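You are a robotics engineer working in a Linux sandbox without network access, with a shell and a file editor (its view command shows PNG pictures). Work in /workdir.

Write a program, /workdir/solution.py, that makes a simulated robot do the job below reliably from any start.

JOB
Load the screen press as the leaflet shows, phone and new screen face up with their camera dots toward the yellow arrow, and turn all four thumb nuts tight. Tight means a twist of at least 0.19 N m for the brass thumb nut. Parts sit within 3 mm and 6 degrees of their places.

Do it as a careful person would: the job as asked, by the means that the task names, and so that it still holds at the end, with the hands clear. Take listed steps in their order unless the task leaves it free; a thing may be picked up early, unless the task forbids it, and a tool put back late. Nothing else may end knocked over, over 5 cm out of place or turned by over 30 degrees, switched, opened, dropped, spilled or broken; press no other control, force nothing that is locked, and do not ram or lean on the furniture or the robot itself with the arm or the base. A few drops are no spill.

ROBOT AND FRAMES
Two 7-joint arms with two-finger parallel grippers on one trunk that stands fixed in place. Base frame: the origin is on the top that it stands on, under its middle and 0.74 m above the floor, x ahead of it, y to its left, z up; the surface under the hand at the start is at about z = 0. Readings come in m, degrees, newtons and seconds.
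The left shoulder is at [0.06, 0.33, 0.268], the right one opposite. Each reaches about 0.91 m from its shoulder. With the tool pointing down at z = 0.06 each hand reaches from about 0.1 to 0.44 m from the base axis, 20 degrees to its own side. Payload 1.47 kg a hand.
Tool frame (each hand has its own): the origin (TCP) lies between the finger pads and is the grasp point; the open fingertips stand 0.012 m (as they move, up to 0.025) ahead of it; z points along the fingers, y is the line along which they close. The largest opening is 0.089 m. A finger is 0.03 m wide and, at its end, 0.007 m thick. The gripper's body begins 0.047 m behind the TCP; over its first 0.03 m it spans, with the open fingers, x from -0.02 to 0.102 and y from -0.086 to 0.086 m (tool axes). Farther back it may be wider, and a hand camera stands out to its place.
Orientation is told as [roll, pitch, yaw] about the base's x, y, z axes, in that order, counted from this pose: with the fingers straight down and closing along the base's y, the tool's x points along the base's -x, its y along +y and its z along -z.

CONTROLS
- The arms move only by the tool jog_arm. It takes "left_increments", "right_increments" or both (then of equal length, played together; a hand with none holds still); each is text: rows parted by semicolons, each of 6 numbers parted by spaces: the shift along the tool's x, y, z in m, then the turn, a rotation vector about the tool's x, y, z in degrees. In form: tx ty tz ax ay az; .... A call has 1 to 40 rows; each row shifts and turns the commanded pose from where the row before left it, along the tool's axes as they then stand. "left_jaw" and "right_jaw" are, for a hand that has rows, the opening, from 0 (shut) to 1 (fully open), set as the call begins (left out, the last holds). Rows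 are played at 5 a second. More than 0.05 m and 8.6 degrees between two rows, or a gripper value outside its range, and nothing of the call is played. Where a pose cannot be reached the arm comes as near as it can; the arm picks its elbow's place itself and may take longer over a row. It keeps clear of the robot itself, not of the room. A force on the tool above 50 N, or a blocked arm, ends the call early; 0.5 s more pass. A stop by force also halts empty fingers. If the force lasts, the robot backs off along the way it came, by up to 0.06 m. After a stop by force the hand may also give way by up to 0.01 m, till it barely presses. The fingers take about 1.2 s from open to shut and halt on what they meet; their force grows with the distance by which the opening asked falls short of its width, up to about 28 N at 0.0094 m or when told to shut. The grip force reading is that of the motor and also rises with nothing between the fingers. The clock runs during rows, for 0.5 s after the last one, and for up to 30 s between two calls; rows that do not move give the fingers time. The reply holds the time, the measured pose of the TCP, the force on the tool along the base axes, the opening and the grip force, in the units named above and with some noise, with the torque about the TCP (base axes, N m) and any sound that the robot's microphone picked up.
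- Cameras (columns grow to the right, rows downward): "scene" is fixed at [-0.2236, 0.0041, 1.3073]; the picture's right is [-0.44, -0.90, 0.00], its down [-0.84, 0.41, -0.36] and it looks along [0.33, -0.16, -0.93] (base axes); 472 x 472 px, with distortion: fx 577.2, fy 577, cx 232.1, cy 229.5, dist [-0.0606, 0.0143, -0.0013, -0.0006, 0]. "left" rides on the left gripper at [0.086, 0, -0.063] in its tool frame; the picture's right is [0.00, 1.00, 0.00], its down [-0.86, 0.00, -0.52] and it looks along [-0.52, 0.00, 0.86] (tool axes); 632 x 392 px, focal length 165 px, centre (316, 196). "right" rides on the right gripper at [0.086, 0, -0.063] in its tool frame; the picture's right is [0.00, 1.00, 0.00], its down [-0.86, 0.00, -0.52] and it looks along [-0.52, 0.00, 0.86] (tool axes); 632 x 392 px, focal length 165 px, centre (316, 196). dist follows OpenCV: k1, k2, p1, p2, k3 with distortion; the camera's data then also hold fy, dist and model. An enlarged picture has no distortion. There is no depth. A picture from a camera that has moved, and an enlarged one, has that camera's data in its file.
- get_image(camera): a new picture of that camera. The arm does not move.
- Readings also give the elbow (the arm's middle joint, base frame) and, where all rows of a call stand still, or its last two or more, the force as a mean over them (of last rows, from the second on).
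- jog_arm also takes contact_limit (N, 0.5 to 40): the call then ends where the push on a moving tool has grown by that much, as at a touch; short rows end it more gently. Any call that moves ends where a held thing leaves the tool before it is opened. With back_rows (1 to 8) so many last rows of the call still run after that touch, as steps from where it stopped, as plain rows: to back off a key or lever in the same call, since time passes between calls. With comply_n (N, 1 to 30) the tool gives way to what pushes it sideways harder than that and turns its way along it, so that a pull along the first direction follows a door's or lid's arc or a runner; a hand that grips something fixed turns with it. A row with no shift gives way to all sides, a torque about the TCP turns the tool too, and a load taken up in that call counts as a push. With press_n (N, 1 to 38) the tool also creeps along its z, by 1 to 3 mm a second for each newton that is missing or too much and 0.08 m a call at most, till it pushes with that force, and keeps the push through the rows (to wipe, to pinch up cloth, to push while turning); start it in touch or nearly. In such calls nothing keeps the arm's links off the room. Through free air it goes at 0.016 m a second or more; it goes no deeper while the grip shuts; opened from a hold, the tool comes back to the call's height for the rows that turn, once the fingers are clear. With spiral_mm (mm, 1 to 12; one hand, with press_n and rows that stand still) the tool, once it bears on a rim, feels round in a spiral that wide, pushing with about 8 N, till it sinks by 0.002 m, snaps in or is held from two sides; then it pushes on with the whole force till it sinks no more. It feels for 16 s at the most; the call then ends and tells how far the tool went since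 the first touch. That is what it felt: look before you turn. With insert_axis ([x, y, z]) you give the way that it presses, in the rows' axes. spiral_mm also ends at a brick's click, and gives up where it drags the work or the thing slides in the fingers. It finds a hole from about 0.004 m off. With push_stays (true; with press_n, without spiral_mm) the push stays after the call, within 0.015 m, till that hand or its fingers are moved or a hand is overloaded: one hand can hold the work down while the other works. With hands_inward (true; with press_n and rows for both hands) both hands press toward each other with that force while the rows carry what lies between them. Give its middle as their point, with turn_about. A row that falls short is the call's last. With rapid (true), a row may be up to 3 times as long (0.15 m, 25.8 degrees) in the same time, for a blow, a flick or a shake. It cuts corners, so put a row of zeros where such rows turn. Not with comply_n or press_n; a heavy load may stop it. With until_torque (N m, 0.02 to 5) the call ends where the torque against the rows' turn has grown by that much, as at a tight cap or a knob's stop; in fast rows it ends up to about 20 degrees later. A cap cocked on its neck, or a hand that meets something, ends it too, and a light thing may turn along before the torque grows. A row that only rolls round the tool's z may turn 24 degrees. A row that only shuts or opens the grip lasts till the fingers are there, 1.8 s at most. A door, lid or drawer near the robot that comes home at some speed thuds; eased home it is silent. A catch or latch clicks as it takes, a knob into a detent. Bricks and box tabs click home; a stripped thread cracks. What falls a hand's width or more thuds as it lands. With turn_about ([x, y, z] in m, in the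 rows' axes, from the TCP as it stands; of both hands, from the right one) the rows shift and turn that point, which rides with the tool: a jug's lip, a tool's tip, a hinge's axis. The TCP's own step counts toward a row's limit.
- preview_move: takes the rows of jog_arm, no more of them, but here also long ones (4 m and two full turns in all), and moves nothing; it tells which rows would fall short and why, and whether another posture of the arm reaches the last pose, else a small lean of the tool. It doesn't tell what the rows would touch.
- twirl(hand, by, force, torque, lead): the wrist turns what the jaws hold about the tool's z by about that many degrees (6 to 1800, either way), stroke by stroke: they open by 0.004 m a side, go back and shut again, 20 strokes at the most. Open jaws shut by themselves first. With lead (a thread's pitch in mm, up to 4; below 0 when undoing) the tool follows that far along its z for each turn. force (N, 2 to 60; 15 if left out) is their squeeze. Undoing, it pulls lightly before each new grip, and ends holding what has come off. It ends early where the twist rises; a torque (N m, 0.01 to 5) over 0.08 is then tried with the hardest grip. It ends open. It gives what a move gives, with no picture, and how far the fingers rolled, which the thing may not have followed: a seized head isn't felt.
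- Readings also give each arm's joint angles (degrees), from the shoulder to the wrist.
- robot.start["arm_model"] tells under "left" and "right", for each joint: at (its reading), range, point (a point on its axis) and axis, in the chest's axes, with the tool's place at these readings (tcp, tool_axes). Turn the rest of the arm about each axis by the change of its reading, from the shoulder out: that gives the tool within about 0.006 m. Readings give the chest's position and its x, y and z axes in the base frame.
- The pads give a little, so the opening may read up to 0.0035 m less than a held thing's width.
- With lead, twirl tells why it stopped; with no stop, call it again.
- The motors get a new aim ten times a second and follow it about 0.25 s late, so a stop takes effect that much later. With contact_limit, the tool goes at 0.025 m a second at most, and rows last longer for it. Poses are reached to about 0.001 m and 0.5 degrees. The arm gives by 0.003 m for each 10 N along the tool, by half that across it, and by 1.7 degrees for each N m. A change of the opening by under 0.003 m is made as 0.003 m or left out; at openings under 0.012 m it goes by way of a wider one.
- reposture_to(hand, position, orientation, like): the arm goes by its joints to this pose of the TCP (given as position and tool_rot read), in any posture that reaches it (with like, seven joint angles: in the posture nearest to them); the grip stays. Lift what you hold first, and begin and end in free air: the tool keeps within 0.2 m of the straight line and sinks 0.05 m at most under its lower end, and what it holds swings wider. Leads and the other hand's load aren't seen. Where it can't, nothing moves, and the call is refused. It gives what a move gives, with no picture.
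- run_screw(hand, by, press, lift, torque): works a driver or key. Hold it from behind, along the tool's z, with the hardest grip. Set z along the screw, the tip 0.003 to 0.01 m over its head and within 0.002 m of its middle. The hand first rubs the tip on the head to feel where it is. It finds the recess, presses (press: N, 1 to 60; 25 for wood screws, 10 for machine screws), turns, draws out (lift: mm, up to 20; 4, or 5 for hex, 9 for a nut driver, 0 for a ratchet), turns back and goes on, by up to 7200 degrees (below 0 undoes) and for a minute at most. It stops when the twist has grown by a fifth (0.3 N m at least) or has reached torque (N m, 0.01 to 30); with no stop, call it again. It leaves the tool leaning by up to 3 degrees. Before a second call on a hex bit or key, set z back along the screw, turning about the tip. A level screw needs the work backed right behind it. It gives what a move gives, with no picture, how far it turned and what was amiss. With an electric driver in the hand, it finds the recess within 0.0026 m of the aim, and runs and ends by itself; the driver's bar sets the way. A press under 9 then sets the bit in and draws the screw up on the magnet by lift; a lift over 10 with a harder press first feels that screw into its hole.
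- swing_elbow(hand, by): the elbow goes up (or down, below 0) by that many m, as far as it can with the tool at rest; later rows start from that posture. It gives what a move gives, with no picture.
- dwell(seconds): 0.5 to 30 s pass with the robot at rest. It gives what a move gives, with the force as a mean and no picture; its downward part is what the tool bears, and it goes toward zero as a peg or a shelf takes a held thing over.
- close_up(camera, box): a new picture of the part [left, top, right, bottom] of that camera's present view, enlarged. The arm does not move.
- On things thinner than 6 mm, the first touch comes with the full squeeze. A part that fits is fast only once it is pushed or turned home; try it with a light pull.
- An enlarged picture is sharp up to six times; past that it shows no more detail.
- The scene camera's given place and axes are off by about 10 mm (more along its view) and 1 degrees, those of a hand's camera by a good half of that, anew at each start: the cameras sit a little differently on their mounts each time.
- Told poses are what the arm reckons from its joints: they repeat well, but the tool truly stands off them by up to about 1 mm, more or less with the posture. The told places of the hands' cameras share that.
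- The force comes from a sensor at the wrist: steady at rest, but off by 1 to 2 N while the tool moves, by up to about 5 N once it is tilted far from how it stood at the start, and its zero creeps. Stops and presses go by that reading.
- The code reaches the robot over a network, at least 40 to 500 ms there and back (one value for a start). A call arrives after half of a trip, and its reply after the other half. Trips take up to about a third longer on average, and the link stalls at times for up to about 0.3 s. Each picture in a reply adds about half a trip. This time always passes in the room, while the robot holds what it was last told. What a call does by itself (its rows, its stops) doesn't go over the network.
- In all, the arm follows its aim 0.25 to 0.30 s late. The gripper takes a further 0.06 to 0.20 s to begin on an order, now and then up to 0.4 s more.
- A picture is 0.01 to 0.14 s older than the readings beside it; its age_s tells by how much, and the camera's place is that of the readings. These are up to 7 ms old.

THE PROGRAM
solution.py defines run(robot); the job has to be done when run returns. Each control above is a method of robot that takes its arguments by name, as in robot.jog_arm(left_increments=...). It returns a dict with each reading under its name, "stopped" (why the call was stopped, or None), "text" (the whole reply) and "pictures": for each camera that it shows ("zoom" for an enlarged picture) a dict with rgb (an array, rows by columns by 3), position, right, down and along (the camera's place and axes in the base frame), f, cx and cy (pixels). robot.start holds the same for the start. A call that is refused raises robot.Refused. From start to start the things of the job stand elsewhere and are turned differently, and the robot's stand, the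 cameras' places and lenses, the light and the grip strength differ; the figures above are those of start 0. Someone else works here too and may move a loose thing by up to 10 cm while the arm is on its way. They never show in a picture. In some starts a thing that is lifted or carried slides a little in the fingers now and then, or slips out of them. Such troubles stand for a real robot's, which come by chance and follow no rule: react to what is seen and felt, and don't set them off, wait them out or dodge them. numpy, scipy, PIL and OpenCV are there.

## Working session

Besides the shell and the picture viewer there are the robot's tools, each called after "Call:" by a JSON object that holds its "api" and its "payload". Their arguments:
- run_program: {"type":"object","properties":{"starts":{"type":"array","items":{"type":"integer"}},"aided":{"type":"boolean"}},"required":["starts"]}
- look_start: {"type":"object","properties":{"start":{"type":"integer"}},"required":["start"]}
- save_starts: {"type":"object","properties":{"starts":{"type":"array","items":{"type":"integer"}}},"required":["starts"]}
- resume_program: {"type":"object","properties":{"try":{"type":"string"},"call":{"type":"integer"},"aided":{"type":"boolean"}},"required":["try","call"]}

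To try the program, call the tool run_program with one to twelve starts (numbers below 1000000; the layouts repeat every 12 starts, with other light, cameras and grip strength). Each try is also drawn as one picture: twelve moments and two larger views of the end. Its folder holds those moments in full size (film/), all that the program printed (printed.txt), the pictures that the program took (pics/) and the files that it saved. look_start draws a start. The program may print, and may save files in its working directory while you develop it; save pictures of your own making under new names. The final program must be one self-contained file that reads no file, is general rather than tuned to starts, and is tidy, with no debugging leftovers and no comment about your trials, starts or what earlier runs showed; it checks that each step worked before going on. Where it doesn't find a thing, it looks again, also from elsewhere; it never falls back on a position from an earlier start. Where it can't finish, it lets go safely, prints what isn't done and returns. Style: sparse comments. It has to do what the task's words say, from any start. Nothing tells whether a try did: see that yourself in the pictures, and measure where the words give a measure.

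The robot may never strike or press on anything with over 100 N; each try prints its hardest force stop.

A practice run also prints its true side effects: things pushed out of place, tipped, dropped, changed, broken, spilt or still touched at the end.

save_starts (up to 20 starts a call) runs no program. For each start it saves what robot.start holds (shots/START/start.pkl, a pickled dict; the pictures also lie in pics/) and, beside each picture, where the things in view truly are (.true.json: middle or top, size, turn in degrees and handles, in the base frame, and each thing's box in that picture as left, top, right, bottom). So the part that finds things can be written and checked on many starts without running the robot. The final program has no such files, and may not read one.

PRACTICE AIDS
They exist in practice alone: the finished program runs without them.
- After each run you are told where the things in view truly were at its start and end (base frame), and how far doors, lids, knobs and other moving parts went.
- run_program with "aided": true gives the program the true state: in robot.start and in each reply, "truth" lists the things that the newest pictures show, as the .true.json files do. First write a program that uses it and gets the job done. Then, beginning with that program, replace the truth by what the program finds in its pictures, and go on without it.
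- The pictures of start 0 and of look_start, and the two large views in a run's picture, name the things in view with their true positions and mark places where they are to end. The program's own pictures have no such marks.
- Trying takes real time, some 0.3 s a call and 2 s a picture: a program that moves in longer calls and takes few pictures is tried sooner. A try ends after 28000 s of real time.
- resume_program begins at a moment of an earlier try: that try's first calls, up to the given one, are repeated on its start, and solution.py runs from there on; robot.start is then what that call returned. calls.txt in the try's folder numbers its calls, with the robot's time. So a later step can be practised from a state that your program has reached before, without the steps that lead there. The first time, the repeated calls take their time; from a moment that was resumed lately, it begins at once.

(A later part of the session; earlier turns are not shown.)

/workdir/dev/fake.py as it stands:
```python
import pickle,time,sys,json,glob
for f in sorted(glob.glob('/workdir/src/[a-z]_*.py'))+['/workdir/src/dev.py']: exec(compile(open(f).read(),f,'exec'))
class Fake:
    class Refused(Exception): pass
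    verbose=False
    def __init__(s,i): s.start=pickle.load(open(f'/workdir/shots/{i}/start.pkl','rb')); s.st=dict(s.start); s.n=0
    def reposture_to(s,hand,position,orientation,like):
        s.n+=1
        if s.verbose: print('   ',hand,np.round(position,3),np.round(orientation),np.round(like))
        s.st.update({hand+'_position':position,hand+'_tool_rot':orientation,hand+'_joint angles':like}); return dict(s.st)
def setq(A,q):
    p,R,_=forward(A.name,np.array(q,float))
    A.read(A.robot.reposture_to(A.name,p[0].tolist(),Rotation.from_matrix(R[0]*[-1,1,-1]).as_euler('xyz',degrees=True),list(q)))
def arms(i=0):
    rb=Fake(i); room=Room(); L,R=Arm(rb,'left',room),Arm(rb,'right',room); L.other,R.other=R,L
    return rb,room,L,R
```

Call:
{"api": "run_program", "payload": {"starts": [48,49], "aided": true}}

```text
start 48: the program ran to its end; ended at 2215 s after 1204 calls; force stops 0; side effects: none; picture: runs/032_start48/film.png
truly, at the start (base frame, m): blue bed mat middle [0.158, -0.048, 0.015], turned -97.0 degrees; purple phone body middle [0.169, 0.041, 0.017], turned -97.0 degrees; new glass screen middle [0.204, -0.288, 0.014], turned -88.0 degrees; yellow cushion pad middle [0.207, -0.378, 0.015], turned -88.0 degrees; silver pressure plate middle [0.209, -0.468, 0.017], turned -88.0 degrees; red stop peg middle [0.144, 0.192, 0.016], turned 143.0 degrees; white spacer sleeve middle [0.41, 0.131, 0.012], turned -44.0 degrees; red stop peg middle [0.35, 0.111, 0.016], turned 143.0 degrees; white spacer sleeve middle [0.367, -0.12, 0.012], turned -63.0 degrees; red stop peg middle [0.41, 0.028, 0.016], turned -141.0 degrees; white spacer sleeve middle [0.397, -0.194, 0.012], turned 171.0 degrees; red stop peg middle [0.068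, -0.218, 0.016], turned -106.0 degrees; white spacer sleeve middle [0.284, 0.131, 0.012], turned 174.0 degrees; green cross bar middle [0.311, -0.332, 0.017], turned -90.0 degrees; green cross bar middle [0.353, -0.332, 0.017], turned -90.0 degrees; orange job token middle [0.187, 0.144, 0.016], turned -82.0 degrees
truly, at the end (base frame, m): blue bed mat middle [0.231, -0.172, 0.018], turned -90.0 degrees; purple phone body middle [0.233, -0.171, 0.023], turned -90.0 degrees; new glass screen middle [0.231, -0.17, 0.028], turned -90.0 degrees; yellow cushion pad middle [0.231, -0.17, 0.031], turned -90.0 degrees; silver pressure plate middle [0.231, -0.172, 0.037], turned -90.0 degrees; white spacer sleeve middle [0.187, -0.122, 0.028], turned -90.0 degrees; red stop peg middle [0.258, -0.138, 0.022], turned 45.0 degrees; white spacer sleeve middle [0.277, -0.221, 0.028], turned 179.0 degrees; red stop peg middle [0.213, -0.244, 0.004], turned -101.0 degrees; white spacer sleeve middle [0.188, -0.221, 0.028], turned 10.0 degrees; red stop peg middle [0.165, -0.19, 0.022], turned -146.0 degrees; white spacer sleeve middle [0.277, -0.124, 0.028], turned 73.0 degrees; green cross bar middle [0.187, -0.172, 0.045], turned -90.0 degrees; green cross bar middle [0.276, -0.172, 0.045], turned -90.0 degrees; orange job token middle [0.151, -0.13, 0.019], turned -81.0 degrees; brass thumb nut middle [0.187, -0.221, 0.055], turned -65.0 degrees
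ue asked for'] 2022.3
  check [ 0.3 -0.2  0.2] 1.4 0.47 True t 2025.1
preview right [  4.   4.  41. 130. 176. -47.  59.] 13 [ 0.188 -0.221  0.079] 60 right hand would fall short: row 10, 11, 12, 13 (row 10: the arm would meet the robot's body; short by 0.012 m and 23.0 degrees; another posture of the arm reaches the last pose)
preview right [  4.   4.  41. 130. 176. -47.  59.] 14 [ 0.188 -0.221  0.079] 60 right hand would fall short: row 11, 12, 13, 14 (row 11: the arm would meet the robot's body; short by 0.012 m and 23.0 degrees; another posture of the arm reaches the last pose)
preview right [  4.   4.  41. 130. 176. -47.  59.] 15 [ 0.188 -0.221  0.079] 60 right hand would fall short: row 12, 13, 14, 15 (row 12: the arm would meet the robot's body; short by 0.012 m and 23.0 degrees; another posture of the arm reaches the last pose)
   mark 1 [0.4 0. ] 0.81
   twirl 60 [-0.5  0.  -0.7] [ 132.  -55.  -65.  167.  122.  -61. -109.] ['fingers rolled: 9.0', 'strokes: 2', 'stopped: the twist at the wrist rose to the torque asked for'] 2061.7
  check [-0.3  0.3  0. ] 0.4 0.58 True t 2064.5
   mark 1 [ 1.2 -0.4] 0.76
   twirl 10 [ 0.5 -0.1 -0.4] [128. -46. -80. 151. 123. -56. -86.] ['fingers rolled: 11.0', 'strokes: 2', 'stopped: the twist at the wrist rose to the torque asked for'] 2087.1
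  check [-0.1  0.1 -0. ] 0.0 0.5 False t 2089.9
  check [-0.5  0.1 -0.7] 0.3 0.5 True t 2092.2
   mark 1 [ 0.8 -1.2] 0.57
   mark 0 [0.  0.4] 0.84
   twirl -40 [-0.8 -0.2 -0.4] [155. -11. -89. 145. 161. -37. -30.] ['fingers rolled: 22.0', 'strokes: 2', 'stopped: the twist at the wrist rose to the torque asked for'] 2116.3
  check [-0.1  0.4 -0.2] 0.5 0.55 True t 2119.3
   mark 1 [ 1.2 -0.8] 0.7
   twirl -60 [-0.9  0.2  0.1] [ 160.  -28. -102.  135.  140.  -46.  -30.] ['fingers rolled: 2.0', 'strokes: 2', 'stopped: the twist at the wrist rose to the torque asked for'] 2141.4
  check [ 0.2 -0.  -0.1] 1.6 0.66 True t 2144.2
job token [0.187 0.144 0.016] 0.84 call 1160
  seen left [0.1868 0.1437 0.015 ] [ 0.3 -0.1 -0.7] 0.72 2
  near [-15.   0.  -0.] [-0.3  0.1  0.3] 0.89 [-0.1 -0.   0.4] 0.75 [-101.   32.  146.  176.  -31.   36.   61.]
   held [-0.1 -0.   0. ] [ 0.  -0.9 -0. ] 0.7 0.0241
   held [-0.6 -0.4  0.2] [-0.   0.8  0. ] 0.76 0.0241
   mark 1 [-4.8  4.8] -0.04
   mark 0 [-0.4  0.4] 0.95
   lower True [-0.1 -0.   8.9] [ 0.1 -0.2 -0.2]
   spiral [-0.9  0.2 -0.7] [0.1 0.9 7.6] 
  seated -14 [-68. -21. 147. 128.  20.  35.  51.]
  check [-1.   0.2  0.3] 0.8 0.81 True t 2209.1

start 49: the program ran to its end; ended at 2036 s after 1093 calls; force stops 0; side effects: none; picture: runs/032_start49/film.png
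truly, at the start (base frame, m): blue bed mat middle [0.18, -0.038, 0.015], turned -77.0 degrees; purple phone body middle [0.16, 0.05, 0.017], turned -77.0 degrees; new glass screen middle [0.191, -0.292, 0.014], turned -89.0 degrees; yellow cushion pad middle [0.192, -0.382, 0.015], turned -89.0 degrees; silver pressure plate middle [0.193, -0.472, 0.017], turned -89.0 degrees; red stop peg middle [0.287, 0.178, 0.016], turned 96.0 degrees; white spacer sleeve middle [0.399, 0.088, 0.012], turned 40.0 degrees; red stop peg middle [0.367, -0.127, 0.016], turned -165.0 degrees; white spacer sleeve middle [0.231, 0.165, 0.012], turned 122.0 degrees; red stop peg middle [0.304, 0.118, 0.016], turned 75.0 degrees; white spacer sleeve middle [0.334, 0.153, 0.012], turned -42.0 degrees; red stop peg middle [0.409, -0.086, 0.016], turned 143.0 degrees; white spacer sleeve middle [0.387, -0.187, 0.012], turned -34.0 degrees; green cross bar middle [0.298, -0.343, 0.017], turned -91.0 degrees; green cross bar middle [0.34, -0.343, 0.017], turned -91.0 degrees; orange job token middle [0.146, 0.139, 0.016], turned -92.0 degrees
truly, at the end (base frame, m): blue bed mat middle [0.232, -0.172, 0.018], turned -91.0 degrees; purple phone body middle [0.232, -0.173, 0.023], turned -90.0 degrees; new glass screen middle [0.232, -0.171, 0.028], turned -90.0 degrees; yellow cushion pad middle [0.232, -0.171, 0.031], turned -91.0 degrees; silver pressure plate middle [0.232, -0.172, 0.037], turned -90.0 degrees; red stop peg middle [0.299, -0.154, 0.022], turned 75.0 degrees; white spacer sleeve middle [0.277, -0.221, 0.028], turned -170.0 degrees; red stop peg middle [0.165, -0.19, 0.022], turned -140.0 degrees; white spacer sleeve middle [0.278, -0.123, 0.028], turned 14.0 degrees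; red stop peg middle [0.258, -0.138, 0.022], turned -18.0 degrees; white spacer sleeve middle [0.187, -0.123, 0.028], turned -81.0 degrees; red stop peg middle [0.206, -0.206, 0.022], turned 139.0 degrees; white spacer sleeve middle [0.186, -0.221, 0.028], turned 162.0 degrees; green cross bar middle [0.278, -0.172, 0.045], turned -90.0 degrees; green cross bar middle [0.187, -0.173, 0.045], turned -90.0 degrees; orange job token middle [0.152, -0.13, 0.019], turned -107.0 degrees
.  -23. -110.  134.  147.  -43.  141.] ['fingers rolled: 1080.0', 'strokes: 7'] 1707.9
   twirl -60 [-0.7  0.2 -3.8] [ 164.  -23. -108.  135.  147.  -42.  140.] ['fingers rolled: 1080.0', 'strokes: 7'] 1781.9
   twirl -60 [-0.9  1.   0.4] [156. -59. -86. 140. 114. -69.  -4.] ['fingers rolled: 53.0', 'strokes: 2', 'stopped: the twist at the wrist rose to the torque asked for'] 1806.4
  check [-0.2  0.4  0.3] 0.2 0.59 True t 1809.2
   mark 1 [-2.4  0.4] 0.72
   mark 0 [-0.4  0. ] 0.95
   twirl 60 [-0.8  1.  -1.2] [ 132.  -55.  -65.  167.  122.  -61. -121.] ['fingers rolled: 175.0', 'strokes: 4', 'stopped: the twist at the wrist rose to the torque asked for'] 1847.1
  check [-0.4  0.2 -0.4] 1.2 0.42 True t 1849.9
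   mark 1 [ 2.  -0.8] 0.66
   mark 0 [-4.8 -4.8] 0.02
PRESS [ 0.2327 -0.1723  0.016 ] 0.1 0.93 2
   twirl -80 [-0.8  0.5 -0.4] [126.  -9. -94. 144. 166. -36. -10.] ['fingers rolled: 42.0', 'strokes: 2', 'stopped: the twist at the wrist rose to the torque asked for'] 1889.0
  check [-0.3 -0.1  0.1] 2.2 0.46 True t 1891.8
   mark 1 [ 1.6 -2.8] 0.51
   mark 0 [0. 0.] 0.91
   twirl -40 [-0.   0.1 -0.6] [156. -18. -86. 146. 151. -40. -40.] ['fingers rolled: 1.0', 'strokes: 2', 'stopped: the twist at the wrist rose to the torque asked for'] 1915.0
  check [0.1 0.1 0.6] 1.4 0.65 False t 1917.8
  check [-0.1  0.2  0.1] 1.1 0.51 True t 1920.0
   mark 1 [ 1.6 -1.2] 0.67
   mark 0 [-1.2 -0.4] 0.26
PRESS [ 0.2327 -0.1723  0.016 ] 0.1 0.92 2
   twirl -60 [-0.6 -0.1 -0.3] [ 161.  -26. -104.  135.  143.  -45.  -29.] ['fingers rolled: 1.0', 'strokes: 2', 'stopped: the twist at the wrist rose to the torque asked for'] 1958.5
  check [-0.3  0.1  0. ] 1.4 0.59 True t 1961.3
job token [0.146 0.139 0.016] 0.74 call 1039
  seen left [0.1463 0.1387 0.0156] [-0.1 -0.3 -0.7] 0.87 2
  near [-180.    0.    0.] [-1.   0.   0.5] 0.78 [ 0.   0.  -0.2] 0.83 [159. -19. -81. 154. 146. -34. 108.]
   held [ 1.   0.2 -0.1] [-0.  -2.1  0. ] 0.83 0.0259
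refused left [ 97. -58. -67. 139. 128. -80.  23.] [ -6. -38.   0. 158.   0.  60.   0.] [0.33 0.36 0.18]
refused left [ 97. -58. -67. 139. 128. -80.  23.] [ 45. -48. -33. 148.  64. -10.  11.] [0.524 0.348 0.427]
refused left [ 68. -50. -49. 143.  98. -41.  16.] [ 45. -48. -33. 148.  64. -10.  11.] [0.524 0.348 0.427]
   held [0.9 0.5 0.1] [ 0.  -1.2 -0. ] 0.68 0.0259
   mark 0 [0.  0.4] 0.96
   lower True [ 0.4  0.3 -0.1] [-0.3  0.3  0.4]
  seated 165 [  52.   20.   26.  128.  -15.   35. -105.]
  check [0.4 0.  0.3] 0.0 0.91 True t 2030.5
```

```bash
cd /workdir && ls runs/032_start48 && head -120 runs/032_start48/printed.txt | cut -c1-220
```

```text
calls.txt
film
film.png
pics
printed.txt
snaps.pkl
solution.py
views.pkl
leaflet (array([ 0.4522, -0.0902,  0.    ]), 0.162301941392504, np.float64(0.35890818022165727))
calibrated left 32 [2.2 0.  5.6] [ 0.16 -0.2   0.09] [ 0.2321 -0.1724  0.016 ] -0.05 [-0.01 -0.05] rms 0.18
calibrated right 29 [8.4 0.8 4.4] [-0.39  0.33  0.01] [ 0.2329 -0.1716  0.016 ] 0.03 [-0.02 -0.01] rms 0.18
leaflet (array([ 0.454 , -0.0892,  0.    ]), 0.12983678887371608, np.float64(0.3815348073836394))
red peg [ 0.071 -0.217  0.02 ] 0.93 call 77
  seen right [ 0.0686 -0.2172  0.0157] [-2.2 -0.5 -4.8] 0.76 2
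  near [60. -8.  5.] [-0.2 -0.1 -0.5] 0.86 [-0.1 -0.  -0.3] 0.78 [166. -45. -65. 168. 136. -51. -96.]
   held [-1.4  0.6  0.1] [-0.  -1.2 -0. ] 0.46 0.0081
   held [-1.6  0.6  0.1] [ 0.  -1.2 -0. ] 0.7 0.0081
   mark 1 [ 0.  -0.4] 0.37
   mark 0 [0. 0.] 0.97
   lower True [-0.1 -0.2 -0.2] [-0.2  0.3  1.1]
  seated 20 [150. -46. -84. 158. 126. -51. -85.]
  check [-0.2  0.7 -0.1] 0.2 0.61 True t 153.8
red peg [0.41  0.027 0.017] 0.79 call 116
  seen left [0.4099 0.0276 0.0162] [-0.1  0.3 -0.4] 0.75 2
  near [-45.   0.  -0.] [ 0.5  0.  -0.6] 0.78 [ 0.3  0.  -0.5] 0.65 [ 151.  -43. -106.  126.  -54.   55.   33.]
   held [-0.4 -0.2  0.2] [ 0.  -1.1 -0. ] 0.65 0.0081
preview left [145. -39. -96. 124. -46.  61.  29.] 7 [ 0.206 -0.206  0.046] -151 left hand would fall short: row 4, 5, 6, 7 (row 4: joint 1 at its end (1 is at the shoulder); short by 0.063 m and 20.0 degrees; another pos
preview left [145. -39. -96. 124. -46.  61.  29.] 8 [ 0.206 -0.206  0.046] -151 left hand would fall short: row 4, 5, 6, 7, 8 (row 4: joint 1 at its end (1 is at the shoulder); short by 0.048 m and 17.0 degrees; another 
preview left [145. -39. -96. 124. -46.  61.  29.] 8 [ 0.206 -0.206  0.046] -151 left hand would fall short: row 4, 5, 6, 7, 8 (row 4: joint 1 at its end (1 is at the shoulder); short by 0.048 m and 16.0 degrees; another 
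   held [-0.5 -0.8  0.1] [ 0.  -0.2 -0. ] 0.73 0.0081
   mark 0 [ 0.  -0.4] 0.94
   lower True [ 0.2 -0.1  9.1] [-0.2  0.4 -0. ]
   spiral [-0.5  1.2  0.1] [-0.9  1.6  6.3] it sank and bears again, or is
  seated -151 [ 48.  33.  30. 109. -23.  42. -62.]
  check [ 0.5  0.3 -0.1] 0.4 0.6 True t 221.3
red peg [0.35  0.111 0.015] 0.72 call 163
  seen left [0.3497 0.111  0.0159] [-0.3  0.3  0.4] 0.76 2
  near [-45.  -0.  -0.] [ 0.3  0.  -0.6] 0.86 [ 0.1  0.2 -0.6] 0.73 [  7.  -3.  30. 150.   2.  32. -10.]
   held [-0.5 -0.3  0.3] [-0.  -0.6 -0. ] 0.63 0.0081
   held [-0.7 -0.3  0.2] [-0.  -0.7  0. ] 0.6 0.0081
   mark 0 [0. 0.] 0.81
   lower True [-0.1 -0.2 -0.2] [-0.2 -0.1  0.6]
  seated -142 [ 32.  28.  36. 118. -25.  41. -58.]
  check [ 0.7  0.5 -0.1] 0.5 0.56 True t 265.5
red peg [0.145 0.192 0.015] 0.87 call 201
  seen left [0.1446 0.1918 0.016 ] [-0.1  0.1  0.7] 0.77 2
  near [75.  0. -0.] [-0.4  0.4 -0.6] 0.85 [-0.1  0.1  0.1] 0.66 [151. -53. -67. 169. 120. -59.  34.]
   held [ 0.8 -1.  -0. ] [-0.  -0.9 -0. ] 0.67 0.0081
refused left [ 97. -56. -68. 138. 129. -79. -11.] [ -6. -38.   0. 158.   0.  60.   0.] [0.33 0.36 0.18]
refused left [ 97. -56. -68. 138. 129. -79. -11.] [ 45. -47. -34. 148.  64.  -9.  -5.] [0.527 0.348 0.423]
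refused left [ 68. -49. -50. 143.  98. -41.  -9.] [ 45. -47. -34. 148.  64.  -9.  -5.] [0.527 0.348 0.423]
   held [ 0.5 -0.4  0.2] [-0.  -1.6 -0. ] 0.54 0.0081
   mark 1 [-0.4  0. ] 0.98
   lower True [-0.2 -0.6  0.3] [0.1 1.  0.6]
  seated 71 [ 34.  32.  32. 111. -24.  44. 150.]
  check [-0.8 -0.7 -0.2] 0.4 0.73 True t 333.7
bed mat [ 0.16  -0.049  0.015] 0.91 call 251
preview right [ 65. -56. -72. 132. 126. -79. -88.] 8 [ 0.16  -0.049  0.034] -7 right hand would fall short: row 6, 7, 8 (row 6: joint 1 at its end (1 is at the shoulder); short by 0.003 m and 0.0 degrees; another posture
preview right [ 65. -56. -72. 132. 126. -79. -88.] 9 [ 0.16  -0.049  0.034] -7 right hand would fall short: row 7, 8, 9 (row 7: joint 1 at its end (1 is at the shoulder); short by 0.003 m and 0.0 degrees; another posture
preview right [ 65. -56. -72. 132. 126. -79. -88.] 10 [ 0.16  -0.049  0.034] -7 right hand would fall short: row 8, 9, 10 (row 8: joint 1 at its end (1 is at the shoulder); short by 0.014 m and 1.0 degrees; another postu
preview right [ 55. -22. -83. 126. 154. -60.   0.] 10 [ 0.16  -0.049  0.034] -7 right hand would fall short: row 8, 9, 10 (row 8: joint 1 at its end (1 is at the shoulder); short by 0.005 m and 2.0 degrees; another postu
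preview right [ 55. -22. -83. 126. 154. -60.   0.] 12 [ 0.16  -0.049  0.034] -7 right hand would fall short: row 10, 11, 12 (row 10: joint 1 at its end (1 is at the shoulder); short by 0.021 m and 3.0 degrees; another po
preview right [ 55. -22. -83. 126. 154. -60.   0.] 11 [ 0.16  -0.049  0.034] -7 right hand would fall short: row 9, 10, 11 (row 9: joint 1 at its end (1 is at the shoulder); short by 0.005 m and 2.0 degrees; another post
  seen left [ 0.1589 -0.0488  0.0142] [-0.9 -0.2 -0.5] 0.82 2
  near [-7.  0.  0.] [-0.6  0.4 -0.1] 0.72 [-0.4  0.1 -0.1] 0.76 [ 35.   7.  39. 145.  -8.  30.  75.]
   held [-0.  -0.2 -0.9] [-0.   0.3  0.5] 0.75 0.0581
   held [-0.5 -0.2  0.3] [ 0.  -0.8 -0. ] 0.74 0.0581
   mark 1 [0.  0.4] 0.97
   lower True [-0.1 -0.6  1.4] [0.4 0.4 1. ]
  seated 0 [ 43.  31.  30. 113. -23.  41.  87.]
  check [-0.3 -1.2 -0. ] 0.3 0.86 True t 393.1
phone [0.17  0.041 0.017] 0.94 call 300
  seen left [0.1691 0.0406 0.0166] [-0.7  0.  -0.6] 0.88 2
  near [-7.  0. -0.] [-0.3 -0.1  0.4] 0.88 [-0.1 -0.1  0.3] 0.85 [ 34. -12.  38. 161.  15.  30.  52.]
   held [-0.2 -0.3 -0.5] [ 0.   0.1 -0. ] 0.91 0.0581
   held [-0.3  0.8  0.8] [ 0.  -4.1 -1.2] 0.67 0.0581
SLID [-0.1  1.1  1.3] 4.339671850574866
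   mark 1 [0. 0.] 0.97
   lower True [0.1 0.2 8.4] [-0.4 -0.1 -0.4]
   held [-0.4 -0.   0.2] [ 0.  -0.1 -0.3] 0.66 0.0581
   mark 1 [0.  0.4] 0.97
   lower True [-0.6 -0.4  8.1] [-0.1  0.1  0.1]
   held [ 2.2 -0.6  0.2] [-0.   6.   0.6] 0.66 0.0581
SLID [ 2.4 -0.3  0.7] 5.978261010155886
   mark 1 [0.4 0.4] 0.97
   lower True [-0.4  0.5 18.5] [0.3 0.4 1.1]
   held [-1.8 -1.   1.3] [-0.  -1.6  0.7] 0.84 0.0581
SLID [-1.6 -0.8  1.9] 1.7729148935796744
STOP 371 jog_arm stopped in row 29 (left hand): the held thing left the tool; the commanded pose is now the measured one
TROUBLE stopped in row 29 (left hand): the held thing left the tool; the commanded pose is now the measured one
LOST phone [ 0.2322 -0.1721  0.1656]
  found [(array([ 0.235, -0.173,  0.024]), array([-0.01,  0.  ,  1.  ]), np.float64(0.96))]
phone [ 0.235 -0.173  0.024] 0.96 call 383
  seen right [ 0.2359 -0.173   0.0225] [ 0.4  0.1 -1.5] 0.88 2
  near [5. 0. 1.] [1.1 0.2 0.6] 0.84 [ 0.   0.1 -0.1] 0.84 [146. -60. -82. 155. 111. -66. -66.]
   held [ 0.2  0.4 -0.7] [-0.  -0.1  0.3] 0.8 0.0581
STOP 401 jog_arm stopped in row 5 (right hand): the held thing left the tool; the commanded pose is now the measured one
TROUBLE stopped in row 5 (right hand): the held thing left the tool; the commanded pose is now the measured one
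LOST phone [ 0.2366 -0.1734  0.1259]
  found [(array([ 0.236, -0.174,  0.024]), array([-0., -0.,  1.]), np.float64(0.97))]
phone [ 0.236 -0.174  0.024] 0.97 call 411
  seen right [ 0.2352 -0.174   0.0219] [-0.7  0.3 -2.2] 0.88 2
  near [ 4.  0. -0.] [ 0.1 -0.1  0.8] 0.88 [ 0.3 -0.2  0.8] 0.89 [146. -62. -81. 156. 110. -68. -63.]
   held [-0.2  0.4 -0.9] [ 0.  -1.3 -0.2] 0.81 0.0581
   held [-0.3  0.4 -1. ] [ 0.  -1.2 -0.2] 0.81 0.0581
   mark 0 [0. 0.] 0.95
   lower True [ 0.1  0.3 -0.2] [-0.1  0.1  0.2]
  seated -180 [ 155.  -16. -102.  149.  148.  -31.   80.]
  check [1.2 0.5 0.4] 0.2 0.96 True t 587.0
new screen [ 0.205 -0.287  0.015] 0.89 call 445
  seen right [ 0.2052 -0.2877  0.0141] [ 0.1 -0.4 -1. ] 0.9 2
  near [ 2. -0. -0.] [-0.4  0.1 -0.4] 0.91 [-0.1  0.   0. ] 0.89 [112. -60. -71. 174. 113. -62. -77.]
   held [-1.3  0.4  0.7] [-0.   0.5 -0. ] 0.88 0.0581
   held [-1.7  0.4  1. ] [-0.   0.2 -0. ] 0.87 0.0581
   mark 1 [0. 0.] 0.9
   lower True [-0.1 -0.2  1. ] [-0.6  0.4 -0.4]
  seated 0 [146. -42. -85. 155. 119. -49. -68.]
  check [-0.1  0.5 -0.3] 0.0 0.89 True t 634.3
cushion pad [ 0.206 -0.378  0.014] 0.83 call 483
  seen right [ 0.2079 -0.3783  0.0155] [ 1.7 -0.5  1.3] 0.85 2
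  near [ 2.  0. -0.] [-0.3  0.4 -0.1] 0.86 [-0.2  0.1  0. ] 0.82 [  78.  -61.  -71.  172.  112.  -64. -112.]
   held [-2.3  0.1  0.1] [-0.  -0.5 -0.1] 0.68 0.0581
   held [-1.6  0.5  0.6] [ 0.  -1.  -0.1] 0.76 0.0581
   mark 1 [0. 0.] 0.9
   lower True [ 0.5 -0.1  0.6] [-0.2  0.3  0.8]
  seated 0 [146. -26. -89. 151. 136. -38. -86.]
  check [0.6 0.7 0.1] 0.4 0.85 True t 678.4
pressure plate [ 0.21  -0.468  0.016] 0.94 call 521
```

View /workdir/runs/032_start48/film.png

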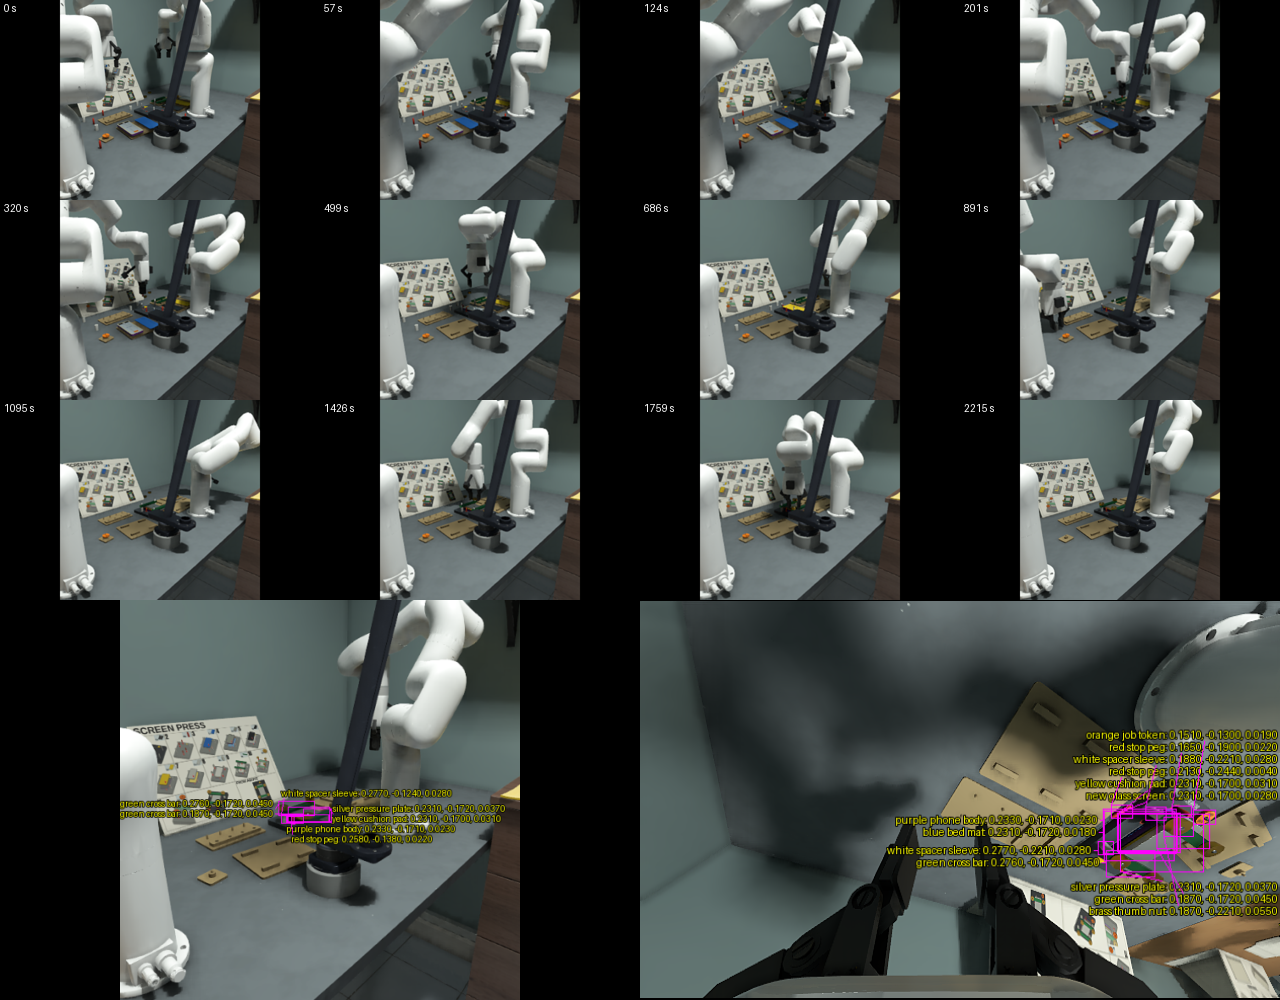

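```bash
cd /workdir && cat dev/held.py dev/t23.py; sed -n 1,60p dev/data.py
```

```text
import re,glob,sys,numpy as np
st={}
for f in sorted(glob.glob(f'runs/{sys.argv[1]}_start*/printed.txt')):
    kind=None;H=[]
    def flush():
        if len(H)>1:
            d=np.array([h[:3] for h in H]); dd=np.diff(d,axis=0)
            st.setdefault(kind,[]).append(np.r_[d[0],dd[0],d[-1]-d[0]])
            if np.abs(d-d[0]).max()>1.6 or np.abs(np.array(H)[:,3:6]).max()>2.5: print(f[14:16],kind,' | '.join('%.1f %.1f %.1f r%.1f m%.2f'%(*h[:3],h[4],h[6]) for h in H[:3]))
    for l in open(f):
        m=re.match(r'([a-z ]+) \[.*call',l)
        if m: flush(); kind=m.group(1); H=[]
        if l.startswith('   held'): H.append([float(x) for x in re.findall(r'-?\d+\.\d*',l)])
    flush()
np.set_printoptions(precision=1,suppress=True,linewidth=200)
for k,v in st.items(): print(k,len(v),'med',np.median(v,0),'sd',np.std(v,0))
exec(open('dev/data.py').read())
V,E=load(sys.argv[1],True)
S=[v for v in V if any(v.tag.startswith(t) for t in sys.argv[2].split(','))]
S=S[int(sys.argv[3]):int(sys.argv[4])]
board([(255*(v.rgb/255.)**.7) for v in S],'a',3,.666,[str(v.n)+' '+v.tag for v in S])
exec(open('/workdir/dev/fake.py').read())
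from PIL import Image
def keep(v): pass
def load(run, cal=False):
    d=glob.glob(f'/workdir/runs/{run}')[0] if glob.glob(f'/workdir/runs/{run}') else glob.glob(f'/workdir/runs/*_start{run}')[-1]
    K=pickle.load(open(d+'/views.pkl','rb'))
    eyes={n:types.SimpleNamespace(offset=np.zeros(6),gains=np.ones(3,np.float32),arm=types.SimpleNamespace(name=n),axes=None,place=None) for n in ('left','right')}
    V=[]
    for k in K:
        e=eyes[k['arm']]; e.arm.p,e.arm.R,e.arm.opening=k['tool']
        if cal: e.offset=K[[i for i,j in enumerate(K) if j['arm']==k['arm']][-1]]['offset']
        p,R=k['told']; e.axes=e.arm.R.T@R; e.place=(p-e.arm.p)@e.arm.R
        v=View(dict(rgb=cv2.imdecode(np.frombuffer(k['rgb'],np.uint8),1),f=k['f'],cx=k['centre'][0]+.5,cy=k['centre'][1]+.5,position=p,right=R[:,0],down=R[:,1],along=R[:,2]),e)
        v.call,v.held=k['call'],k.get('held'); v.tag,v.truth,v.n,v.arm,v.q=k['tag'],k['truth'],k['n'],k['arm'],k['q']; V.append(v)
    for n in eyes:
        S=[v for v in V if v.arm==n and v.tag=="survey"]
        if S: balance(eyes[n],S[:4])
    return V,eyes
def board(ims,name,cols=2,scale=1,labels=None):
    ims=[np.ascontiguousarray(np.clip(i,0,255).astype(np.uint8)) for i in ims]
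    ims=[cv2.cvtColor(i,cv2.COLOR_GRAY2RGB) if i.ndim==2 else i for i in ims]
    if scale!=1: ims=[cv2.resize(i,None,fx=scale,fy=scale,interpolation=cv2.INTER_AREA if scale<1 else cv2.INTER_CUBIC) for i in ims]
    h=max(i.shape[0] for i in ims); w=max(i.shape[1] for i in ims)
    W=np.zeros((h*((len(ims)+cols-1)//cols),w*cols,3),np.uint8)
    for k,i in enumerate(ims):
        if labels: cv2.putText(i,str(labels[k]),(3,12),0,.4,(255,255,0),1)
        W[h*(k//cols):h*(k//cols)+i.shape[0],w*(k%cols):w*(k%cols)+i.shape[1]]=i
    Image.fromarray(W).save('/workdir/v/'+name+'.png')
def overlay(v,part,margin=.006,size=200,cols=((0,255,0),)):
    parts=part if isinstance(part,list) else [part]
    uv=v.pixel(parts[0].at(parts[0].kind.hull)); c=(uv.min(0)+uv.max(0))/2; r=np.ptp(uv,axis=0).max()/2+margin/v.grain(parts[0].p); k=size/2/r
    M=np.array([[k,0,size/2-k*c[0]],[0,k,size/2-k*c[1]]]); im=cv2.warpAffine(v.rgb,M,(size,size),flags=cv2.INTER_CUBIC)
    im=(255*(im/255.)**.7).astype(np.uint8)
    for part,col in zip(parts,cols):
        for P,t in part.edges():
            pts,_=outline(v,part.at(P),48)
            for q in v.pixel(pts)@M[:,:2].T+M[:,2]: cv2.circle(im,tuple((q*16).astype(int)),10,col,-1,cv2.LINE_AA,4)
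    return im
def loadc(s):
    V,eyes=load(f'01[23]_start{s}'); C=pickle.load(open('/workdir/dev/cal.pkl','rb'))
    for n in eyes: eyes[n].offset=C[s,n][0]
    for v in V: v.correct()
    return V,{n:Part(PRESS,*C[s,n][1:]) for n in eyes}
BY={'mat':MAT,'body':PHONE,'screen':SCREEN,'pad':PAD,'plate':PLATE,'bar':BAR,'peg':PEG,'sleeve':SLEEVE,'nut':NUT,'token':TOKEN}
def true_part(t):
    k=BY[t['name'].split()[-1]]
    return Part(k,np.r_[t['centre'][:2],t['foot_top_z'][0]+k.height/2],turn(UP,t['yaw']+90*(t['size'][1]>.1)))
def ortho(v,part,z,hx,hy,cell):
    X,Y=np.meshgrid(np.arange(-hx,hx,cell),np.arange(hy,-hy,-cell)); uv=v.pixel(part.at(np.dstack([X,Y,0*X+z]))).astype(np.float32)
    return cv2.remap(v.rgb,uv,None,cv2.INTER_CUBIC)
def visits(V):
    for a,b in zip(V,V[1:]):
        if a.tag.startswith('hover') and b.tag.startswith('near'):
            T=[t for t in a.truth if t['name']==a.tag[6:]]
            t=min(T,key=lambda t:np.linalg.norm(t['centre']-a.tool[0]),default=None)
            if t and np.linalg.norm((t['centre']-a.tool[0])[:2])<.004: yield a,b,true_part(t)
import re
def presses(run):
    out={}
    for l in open(f'/workdir/runs/{run}/printed.txt'):
```

```bash
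cd /workdir && sed -n '120,$p' runs/032_start48/printed.txt | grep -v '^preview' | cut -c1-200 | head -150
```

```text
pressure plate [ 0.21  -0.468  0.016] 0.94 call 521
  seen right [ 0.2099 -0.4677  0.0172] [-0.1  0.1  1.1] 0.87 2
  near [-178.    0.   -0.] [-0.4  0.1 -0.1] 0.94 [-0.2  0.  -0. ] 0.87 [ 44. -16. -76. 154. 152. -33.  -8.]
   held [ 0.   0.3 -0. ] [0.  0.2 0.2] 0.86 0.0581
   held [-0.   0.3  0. ] [-0.   0.1  0. ] 0.86 0.0581
   mark 0 [0. 0.] 0.95
   lower True [-0.  -0.4 -0.2] [-0.4 -0.3 -0.1]
  seated -180 [ 152.  -12. -101.  147.  157.  -33.   71.]
  check [ 0.3  0.  -0. ] 0.3 0.93 True t 727.2
white sleeve [ 0.397 -0.194  0.012] 0.93 call 559
  seen right [ 0.3983 -0.1932  0.0122] [ 1.2  1.  -0.2] 0.95 2
  near [-120.   -0.    0.] [0.1 0.4 0.1] 0.84 [-0.1  0.   0.3] 0.88 [ 149.  -51. -104.  123.  120.  -60.   18.]
   held [0.2 0.3 0.1] [ 0.   0.3 -0. ] 0.72 0.0129
   held [0.  0.4 0.3] [-0.   0.4  0. ] 0.8 0.0129
   mark 0 [0. 0.] 0.94
   lower True [ 0.   0.2 47.7] [ 0.3 -0.2  0.1]
   spiral [-0.2 -1.6 -0.3] [-1.6 -2.   4.2]  it sank and bears again, or i
  seated 77 [ 76. -11. -34. 161. 170. -29. 152.]
  check [0.4 0.2 0.1] 0.1 0.79 True t 785.6
white sleeve [ 0.368 -0.119  0.012] 0.94 call 594
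  seen right [ 0.3682 -0.1194  0.012 ] [ 0.1 -0.1  0.2] 0.94 2
  near [-135.    0.    0.] [-0.3  0.3  0.2] 0.96 [-0.2  0.1  0.2] 0.89 [ 161.  -55. -102.  121.  117.  -64.   46.]
   held [-0.6  0.4 -0. ] [-0.   0.1  0. ] 0.81 0.0133
   held [-0.6  0.3  0. ] [-0.   0.4  0. ] 0.87 0.0133
   mark 1 [ 3.2 -1.6] 0.66
   mark 0 [-0.4  0. ] 0.85
   lower True [-0.2  0.2 46.9] [-0.  -0.1  0.2]
   spiral [ 0.1 -1.  -0.7] [-0.6 -1.6  4.4]  it sank and bears again, or i
  seated 109 [ 135.  -17. -100.  146.  151.  -34.  130.]
  check [0.5 0.  0.2] 0.1 0.78 True t 837.3
white sleeve [0.409 0.129 0.012] 0.8 call 631
  seen left [0.4105 0.1306 0.0123] [ 1.4  1.6 -0.1] 0.9 2
  near [-60.   0.   0.] [-0.1  0.5 -0.3] 0.83 [0.  0.1 0.1] 0.85 [-83. -12. 114. 143.  19.  34. -45.]
   held [-0.6 -0.5  0.1] [0.  0.5 0. ] 0.8 0.0133
   held [-0.9 -0.5  0.2] [-0.   0.3  0. ] 0.78 0.0133
   mark 0 [-0.4  0. ] 0.95
   lower True [ 0.1  0.1 -0.3] [ 0.3 -0.2  0.7]
  seated -109 [-58. -23. 132. 128.  28.  39. -55.]
  check [0.3 0.2 0.2] 0.6 0.72 True t 878.3
white sleeve [0.285 0.131 0.012] 0.86 call 665
  seen left [0.2846 0.1309 0.0123] [-0.6 -0.2 -0.1] 0.83 2
  near [-0. -0. -0.] [-0.3  0.2 -0.1] 0.8 [-0.1  0.1  0.1] 0.8 [-98.  18. 135. 163. -24.  32.  60.]
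   held [ 0.3 -0.4  0.2] [-0.   0.6  0. ] 0.82 0.0141
   held [-0.1 -0.4  0.5] [-0.   0.4 -0. ] 0.78 0.0141
   mark 1 [ 2.8 -0.4] 0.71
   mark 0 [-0.4  0. ] 0.84
   lower True [ 0.2  0.2 -0.2] [ 0.2 -0.   0.2]
  seated -101 [-80. -25. 143. 122.  24.  40. -54.]
  check [ 0.1 -0.6  0.2] 0.3 0.69 True t 919.3
cross bar [ 0.354 -0.332  0.018] 0.78 call 700
  seen right [ 0.3542 -0.3323  0.0158] [-0.2  0.1 -1.9] 0.84 2
  near [-90.  -0.  -0.] [-0.1  2.7 -0.5] 0.79 [-0.   0.4 -0.1] 0.8 [113. -62. -89. 143. 108. -69. -18.]
   held [-3.   0.4 -0.1] [ 0.   1.  -0.4] 0.81 0.0181
STOP 725 jog_arm stopped in row 6 (right hand): the held thing left the tool; the commanded pose is now the measured one
TROUBLE stopped in row 6 (right hand): the held thing left the tool; the commanded pose is now the measured one
LOST cross bar [ 0.3542 -0.3315  0.1253]
  found [(array([ 0.312, -0.332,  0.015]), array([-0.12, -0.01,  0.99]), np.float64(0.88)), (array([ 0.359, -0.331,  0.018]), array([0.17, 0.01, 0.99]), np.float64(0.87))]
cross bar [ 0.312 -0.332  0.015] 0.88 call 735
  seen right [ 0.3128 -0.3311  0.0154] [ 0.7  0.7 -0.1] 0.88 2
  near [-90.  -0.   6.] [-0.8  1.4 -0.2] 0.77 [-0.3 -0.2  0.5] 0.77 [112. -59. -90. 146. 115. -67. -19.]
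   held [-2.7  0.4 -0.2] [ 0.  -0.2 -0.3] 0.72 0.0185
   held [-2.2  0.6  0.1] [ 0.   0.3 -0.5] 0.71 0.0185
   mark 0 [0. 0.] 0.9
   lower True [-0.4 -0.7 21.2] [-0.7 -0.7  0.6]
   spiral [-0.4 -0.4 -0.5] [-1.   0.   3.3]  it sank and bears again, or i
  seated -90 [138. -30. -70. 158. 135. -41.  17.]
  check [ 0.2  0.7 -0.3] 0.3 0.69 True t 1015.3
cross bar [ 0.358 -0.331  0.016] 0.73 call 773
  seen right [ 0.3586 -0.3317  0.0156] [ 0.2 -0.2 -0.8] 0.83 2
  near [-89.   0.  -0.] [-0.4  2.  -0.5] 0.83 [-0.1  0.2 -0. ] 0.77 [113. -57. -91. 142. 111. -64. -21.]
   held [-2.7  0.3  0. ] [-0.   0.8 -0.3] 0.77 0.0181
   held [-2.6  0.3  0.1] [ 0.   0.5 -0.4] 0.75 0.0181
   mark 1 [-0.8  0. ] 0.62
   mark 0 [-0.4  0. ] 0.65
PRESS [ 0.2329 -0.1716  0.016 ] 0.0 0.92 2
   lower True [-0.1 -0.2  5.3] [ 0.2 -0.1  0.1]
   spiral [-1.7  0.1 -0.9] [-0.7  0.1  5.9]  it sank and bears again, or i
  seated -90 [147. -26. -96. 143. 138. -42.  -6.]
  check [-0.7  0.5 -0.4] 0.6 0.75 True t 1072.6
thumb nut [ 0.172 -0.567  0.007] 0.91 call 813
  seen right [ 0.1716 -0.5673  0.0064] [-0.1  0.  -0.2] 0.87 2
  near [-120.   -0.   -0.] [-0.4  0.1 -0. ] 0.91 [-0.2  0.  -0. ] 0.83 [ 44. -56. -88. 150. 110. -61. -50.]
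   held [-0.1  0.4 -0.1] [-0.  -0.2 -0. ] 0.88 0.0263
   held [-0.7  0.3  0.2] [ 0.  -1.1 -0. ] 0.87 0.0263
   mark 1 [0.4 0. ] 0.76
   lower True [ 0.6 -0.2  7.8] [-0.3 -0.1  0.3]
   spiral [-0.6 -0.  -0.5] [-1.2 -0.5  5.1]  it sank and bears again, or i
  seated -18 [119. -36. -57. 163. 138. -48. -63.]
  check [0.3 0.2 0.1] 0.2 0.48 False t 1121.7
  check [ 0.1  0.2 -0.4] 0.6 0.55 True t 1124.0
   mark 1 [0.4 0. ] 0.82
   twirl 60 [-0.7  0.6 -2.6] [ 85. -17. -36. 160. 163. -35. -25.] ['fingers rolled: 1050.0', 'strokes: 7'] 1202.2
   twirl 60 [-0.9  0.2 -4. ] [ 82. -16. -34. 160. 165. -34. -27.] ['fingers rolled: 1050.0', 'strokes: 7'] 1274.9
   twirl 60 [-1.3  0.1 -0.3] [ 95. -20. -43. 160. 157. -37. -62.] ['fingers rolled: 85.0', 'strokes: 3', 'stopped: the twist at the wrist rose to the torque asked for'] 1296.7
  check [ 0.3 -0.2  0.4] 0.3 0.61 False t 1299.6
  check [ 0.2 -0.2  0.2] 0.7 0.49 True t 1302.8
thumb nut [ 0.32  -0.466  0.007] 0.71 call 884
  seen right [ 0.313  -0.4682  0.0125] [-7.5 -2.2  5.9] 0.74 2
  near [-120.   -0.   -0.] [-0.3 -0.1  0.1] 0.68 [-0.1  0.   0.1] 0.71 [ 84. -59. -90. 144. 109. -66. -16.]
   held [0.7 0.4 0. ] [-0.  9. -0.] 0.86 0.0259
   held [0.2 0.3 0.4] [0.  8.5 0. ] 0.86 0.0259
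   mark 1 [ 0.8 -0.4] 0.74
   lower True [ 0.2 -0.6  9. ] [0.4 0.1 0.6]
   spiral [-2.2  1.4  0.6] [-0.1 -0.   6.1]  it sank and bears again, or i
  seated -67 [128. -48. -77. 152. 121. -59. -17.]
  check [ 0.  -0.5  0.2] 1.2 0.64 True t 1351.3
   mark 1 [ 0.8 -0.4] 0.75
   twirl -70 [-1.2 -0.1 -2. ] [123.  -8. -91. 145. 166. -35. 114.] ['fingers rolled: 1080.0', 'strokes: 7'] 1425.9
   twirl -70 [-0.8 -0.8 -3. ] [126.  -9. -94. 144. 165. -36. 117.] ['fingers rolled: 1080.0', 'strokes: 7'] 1499.5
   twirl -70 [-0.7 -1.6 -0.7] [130. -54. -79. 152. 117. -63.   9.] ['fingers rolled: 11.0', 'strokes: 2', 'stopped: the twist at the wrist rose to the torque asked for'] 1521.2
  check [-0.6 -0.5  0.3] 0.6 0.42 True t 1524.0
thumb nut [ 0.537 -0.431  0.006] 0.85 call 949
  seen right [ 0.5386 -0.4304  0.0065] [1.2 0.2 0. ] 0.87 2
  near [-120.    0.    0.] [-0.5 -0.   0.4] 0.91 [-0.2  0.   0.2] 0.84 [ 36.  30. -49. 122.  34.  42.  84.]
   held [-0.7  0.4 -0.2] [-0.  -1.4  0. ] 0.87 0.0248
refused right [ 16. -51. -53. 150. -41.  72.  52.] [ 55. -23. -83. 126. 154. -59.  -0.] [ 0.28 -0.54  0.18]
refused right [ 36. -37. -68. 138.  57.   6.  26.] [ 55. -23. -83. 126. 154. -59.  -0.] [ 0.28 -0.54  0.18]
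refused right [ 36. -37. -68. 138.  57.   6.  26.] [ 45. -30. -75. 132. 105. -27.  13.] [ 0.393 -0.693  0.208]
   held [-1.2  0.3  0.1] [ 0.  -2.1 -0. ] 0.9 0.0248
   mark 1 [ 0.4 -0.4] 0.64
   mark 0 [-0.4  0. ] 0.88
   lower True [0.2 0.4 8.4] [-0.8 -0.   1. ]
   spiral [-0.8 -0.1 -0.1] [-2.  -1.5  3.5]  it sank and bears again, or i
  seated -43 [154. -20. -83. 146. 149. -41. -41.]
  check [0.2 0.2 0.2] 0.5 0.69 True t 1592.2
   mark 1 [ 0.4 -0.4] 0.62
   mark 0 [-0.4  0.4] 0.84
   twirl -40 [-0.6  0.  -3.2] [160. -11. -95. 144. 162. -37. 120.] ['fingers rolled: 1080.0', 'strokes: 7'] 1663.5
   twirl -40 [-1.3 -0.2 -2.1] [157.  -9. -92. 145. 165. -36. 120.] ['fingers rolled: 1080.0', 'strokes: 7'] 1736.5
   twirl -40 [-0.4 -0.9 -0.2] [160. -52. -79. 152. 119. -61.  13.] ['fingers rolled: 11.0', 'strokes: 2', 'stopped: the twist at the wrist rose to the torque asked for'] 1758.8
  check [ 0.   0.6 -0.1] 1.1 0.56 True t 1761.6
thumb nut [ 0.486 -0.336  0.006] 0.87 call 1026
  seen right [ 0.4854 -0.3362  0.006 ] [-0.1  0.  -0.4] 0.86 2
  near [-105.    5.   -1.] [-0.3  0.2  0.4] 0.91 [-0.2 -0.   0.5] 0.85 [126. -71. -97. 111. 108. -72. -22.]
   held [-0.5  0.4 -0.3] [ 0.  -1.4  0. ] 0.87 0.0266
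   held [-0.8  0.3  0.1] [ 0.  -0.3 -0. ] 0.91 0.0266
   mark 1 [ 0.4 -0.4] 0.66
   mark 0 [-0.8  4.8] 0.33
PRESS [ 0.2329 -0.1716  0.016 ] 0.0 0.93 2
   lower True [-0.2 -0.3  0.2] [-1.6 -1.6  1.3]
  seated -176 [ 56.   6.  -8. 135. 176. -35.  47.]
  check [0.1 0.2 0.4] 0.9 0.88 True t 1820.2
   mark 1 [ 1.2 -0.8] 0.69
   twirl -60 [-0.9 -1.3 -1.2] [ 29.  10.  16. 132. 176. -38. 175.] ['fingers rolled: 224.0', 'strokes: 7', 'stopped: the arm has no room for the strokes'] 1875.5
   twirl -60 [-0.5 -0.2 -1.2] [ 20.  12.  28. 132. 170. -38. 116.] ['fingers rolled: 1080.0', 'strokes: 7'] 1951.2
   twirl -60 [-0.6 -0.6 -1. ] [  9.  12.  39. 132. 168. -38.  68.] ['fingers rolled: 905.0', 'strokes: 7', 'stopped: the twist at the wrist rose to the torque asked for'] 2022.3
  check [ 0.3 -0.2  0.2] 1.4 0.47 True t 2025.1
   mark 1 [0.4 0. ] 0.81
   twirl 60 [-0.5  0.  -0.7] [ 132.  -55.  -65.  167.  122.  -61. -109.] ['fingers rolled: 9.0', 'strokes: 2', 'stopped: the twist at the wrist rose to the torque asked for'] 2061.7
  check [-0.3  0.3  0. ] 0.4 0.58 True t 2064.5
```

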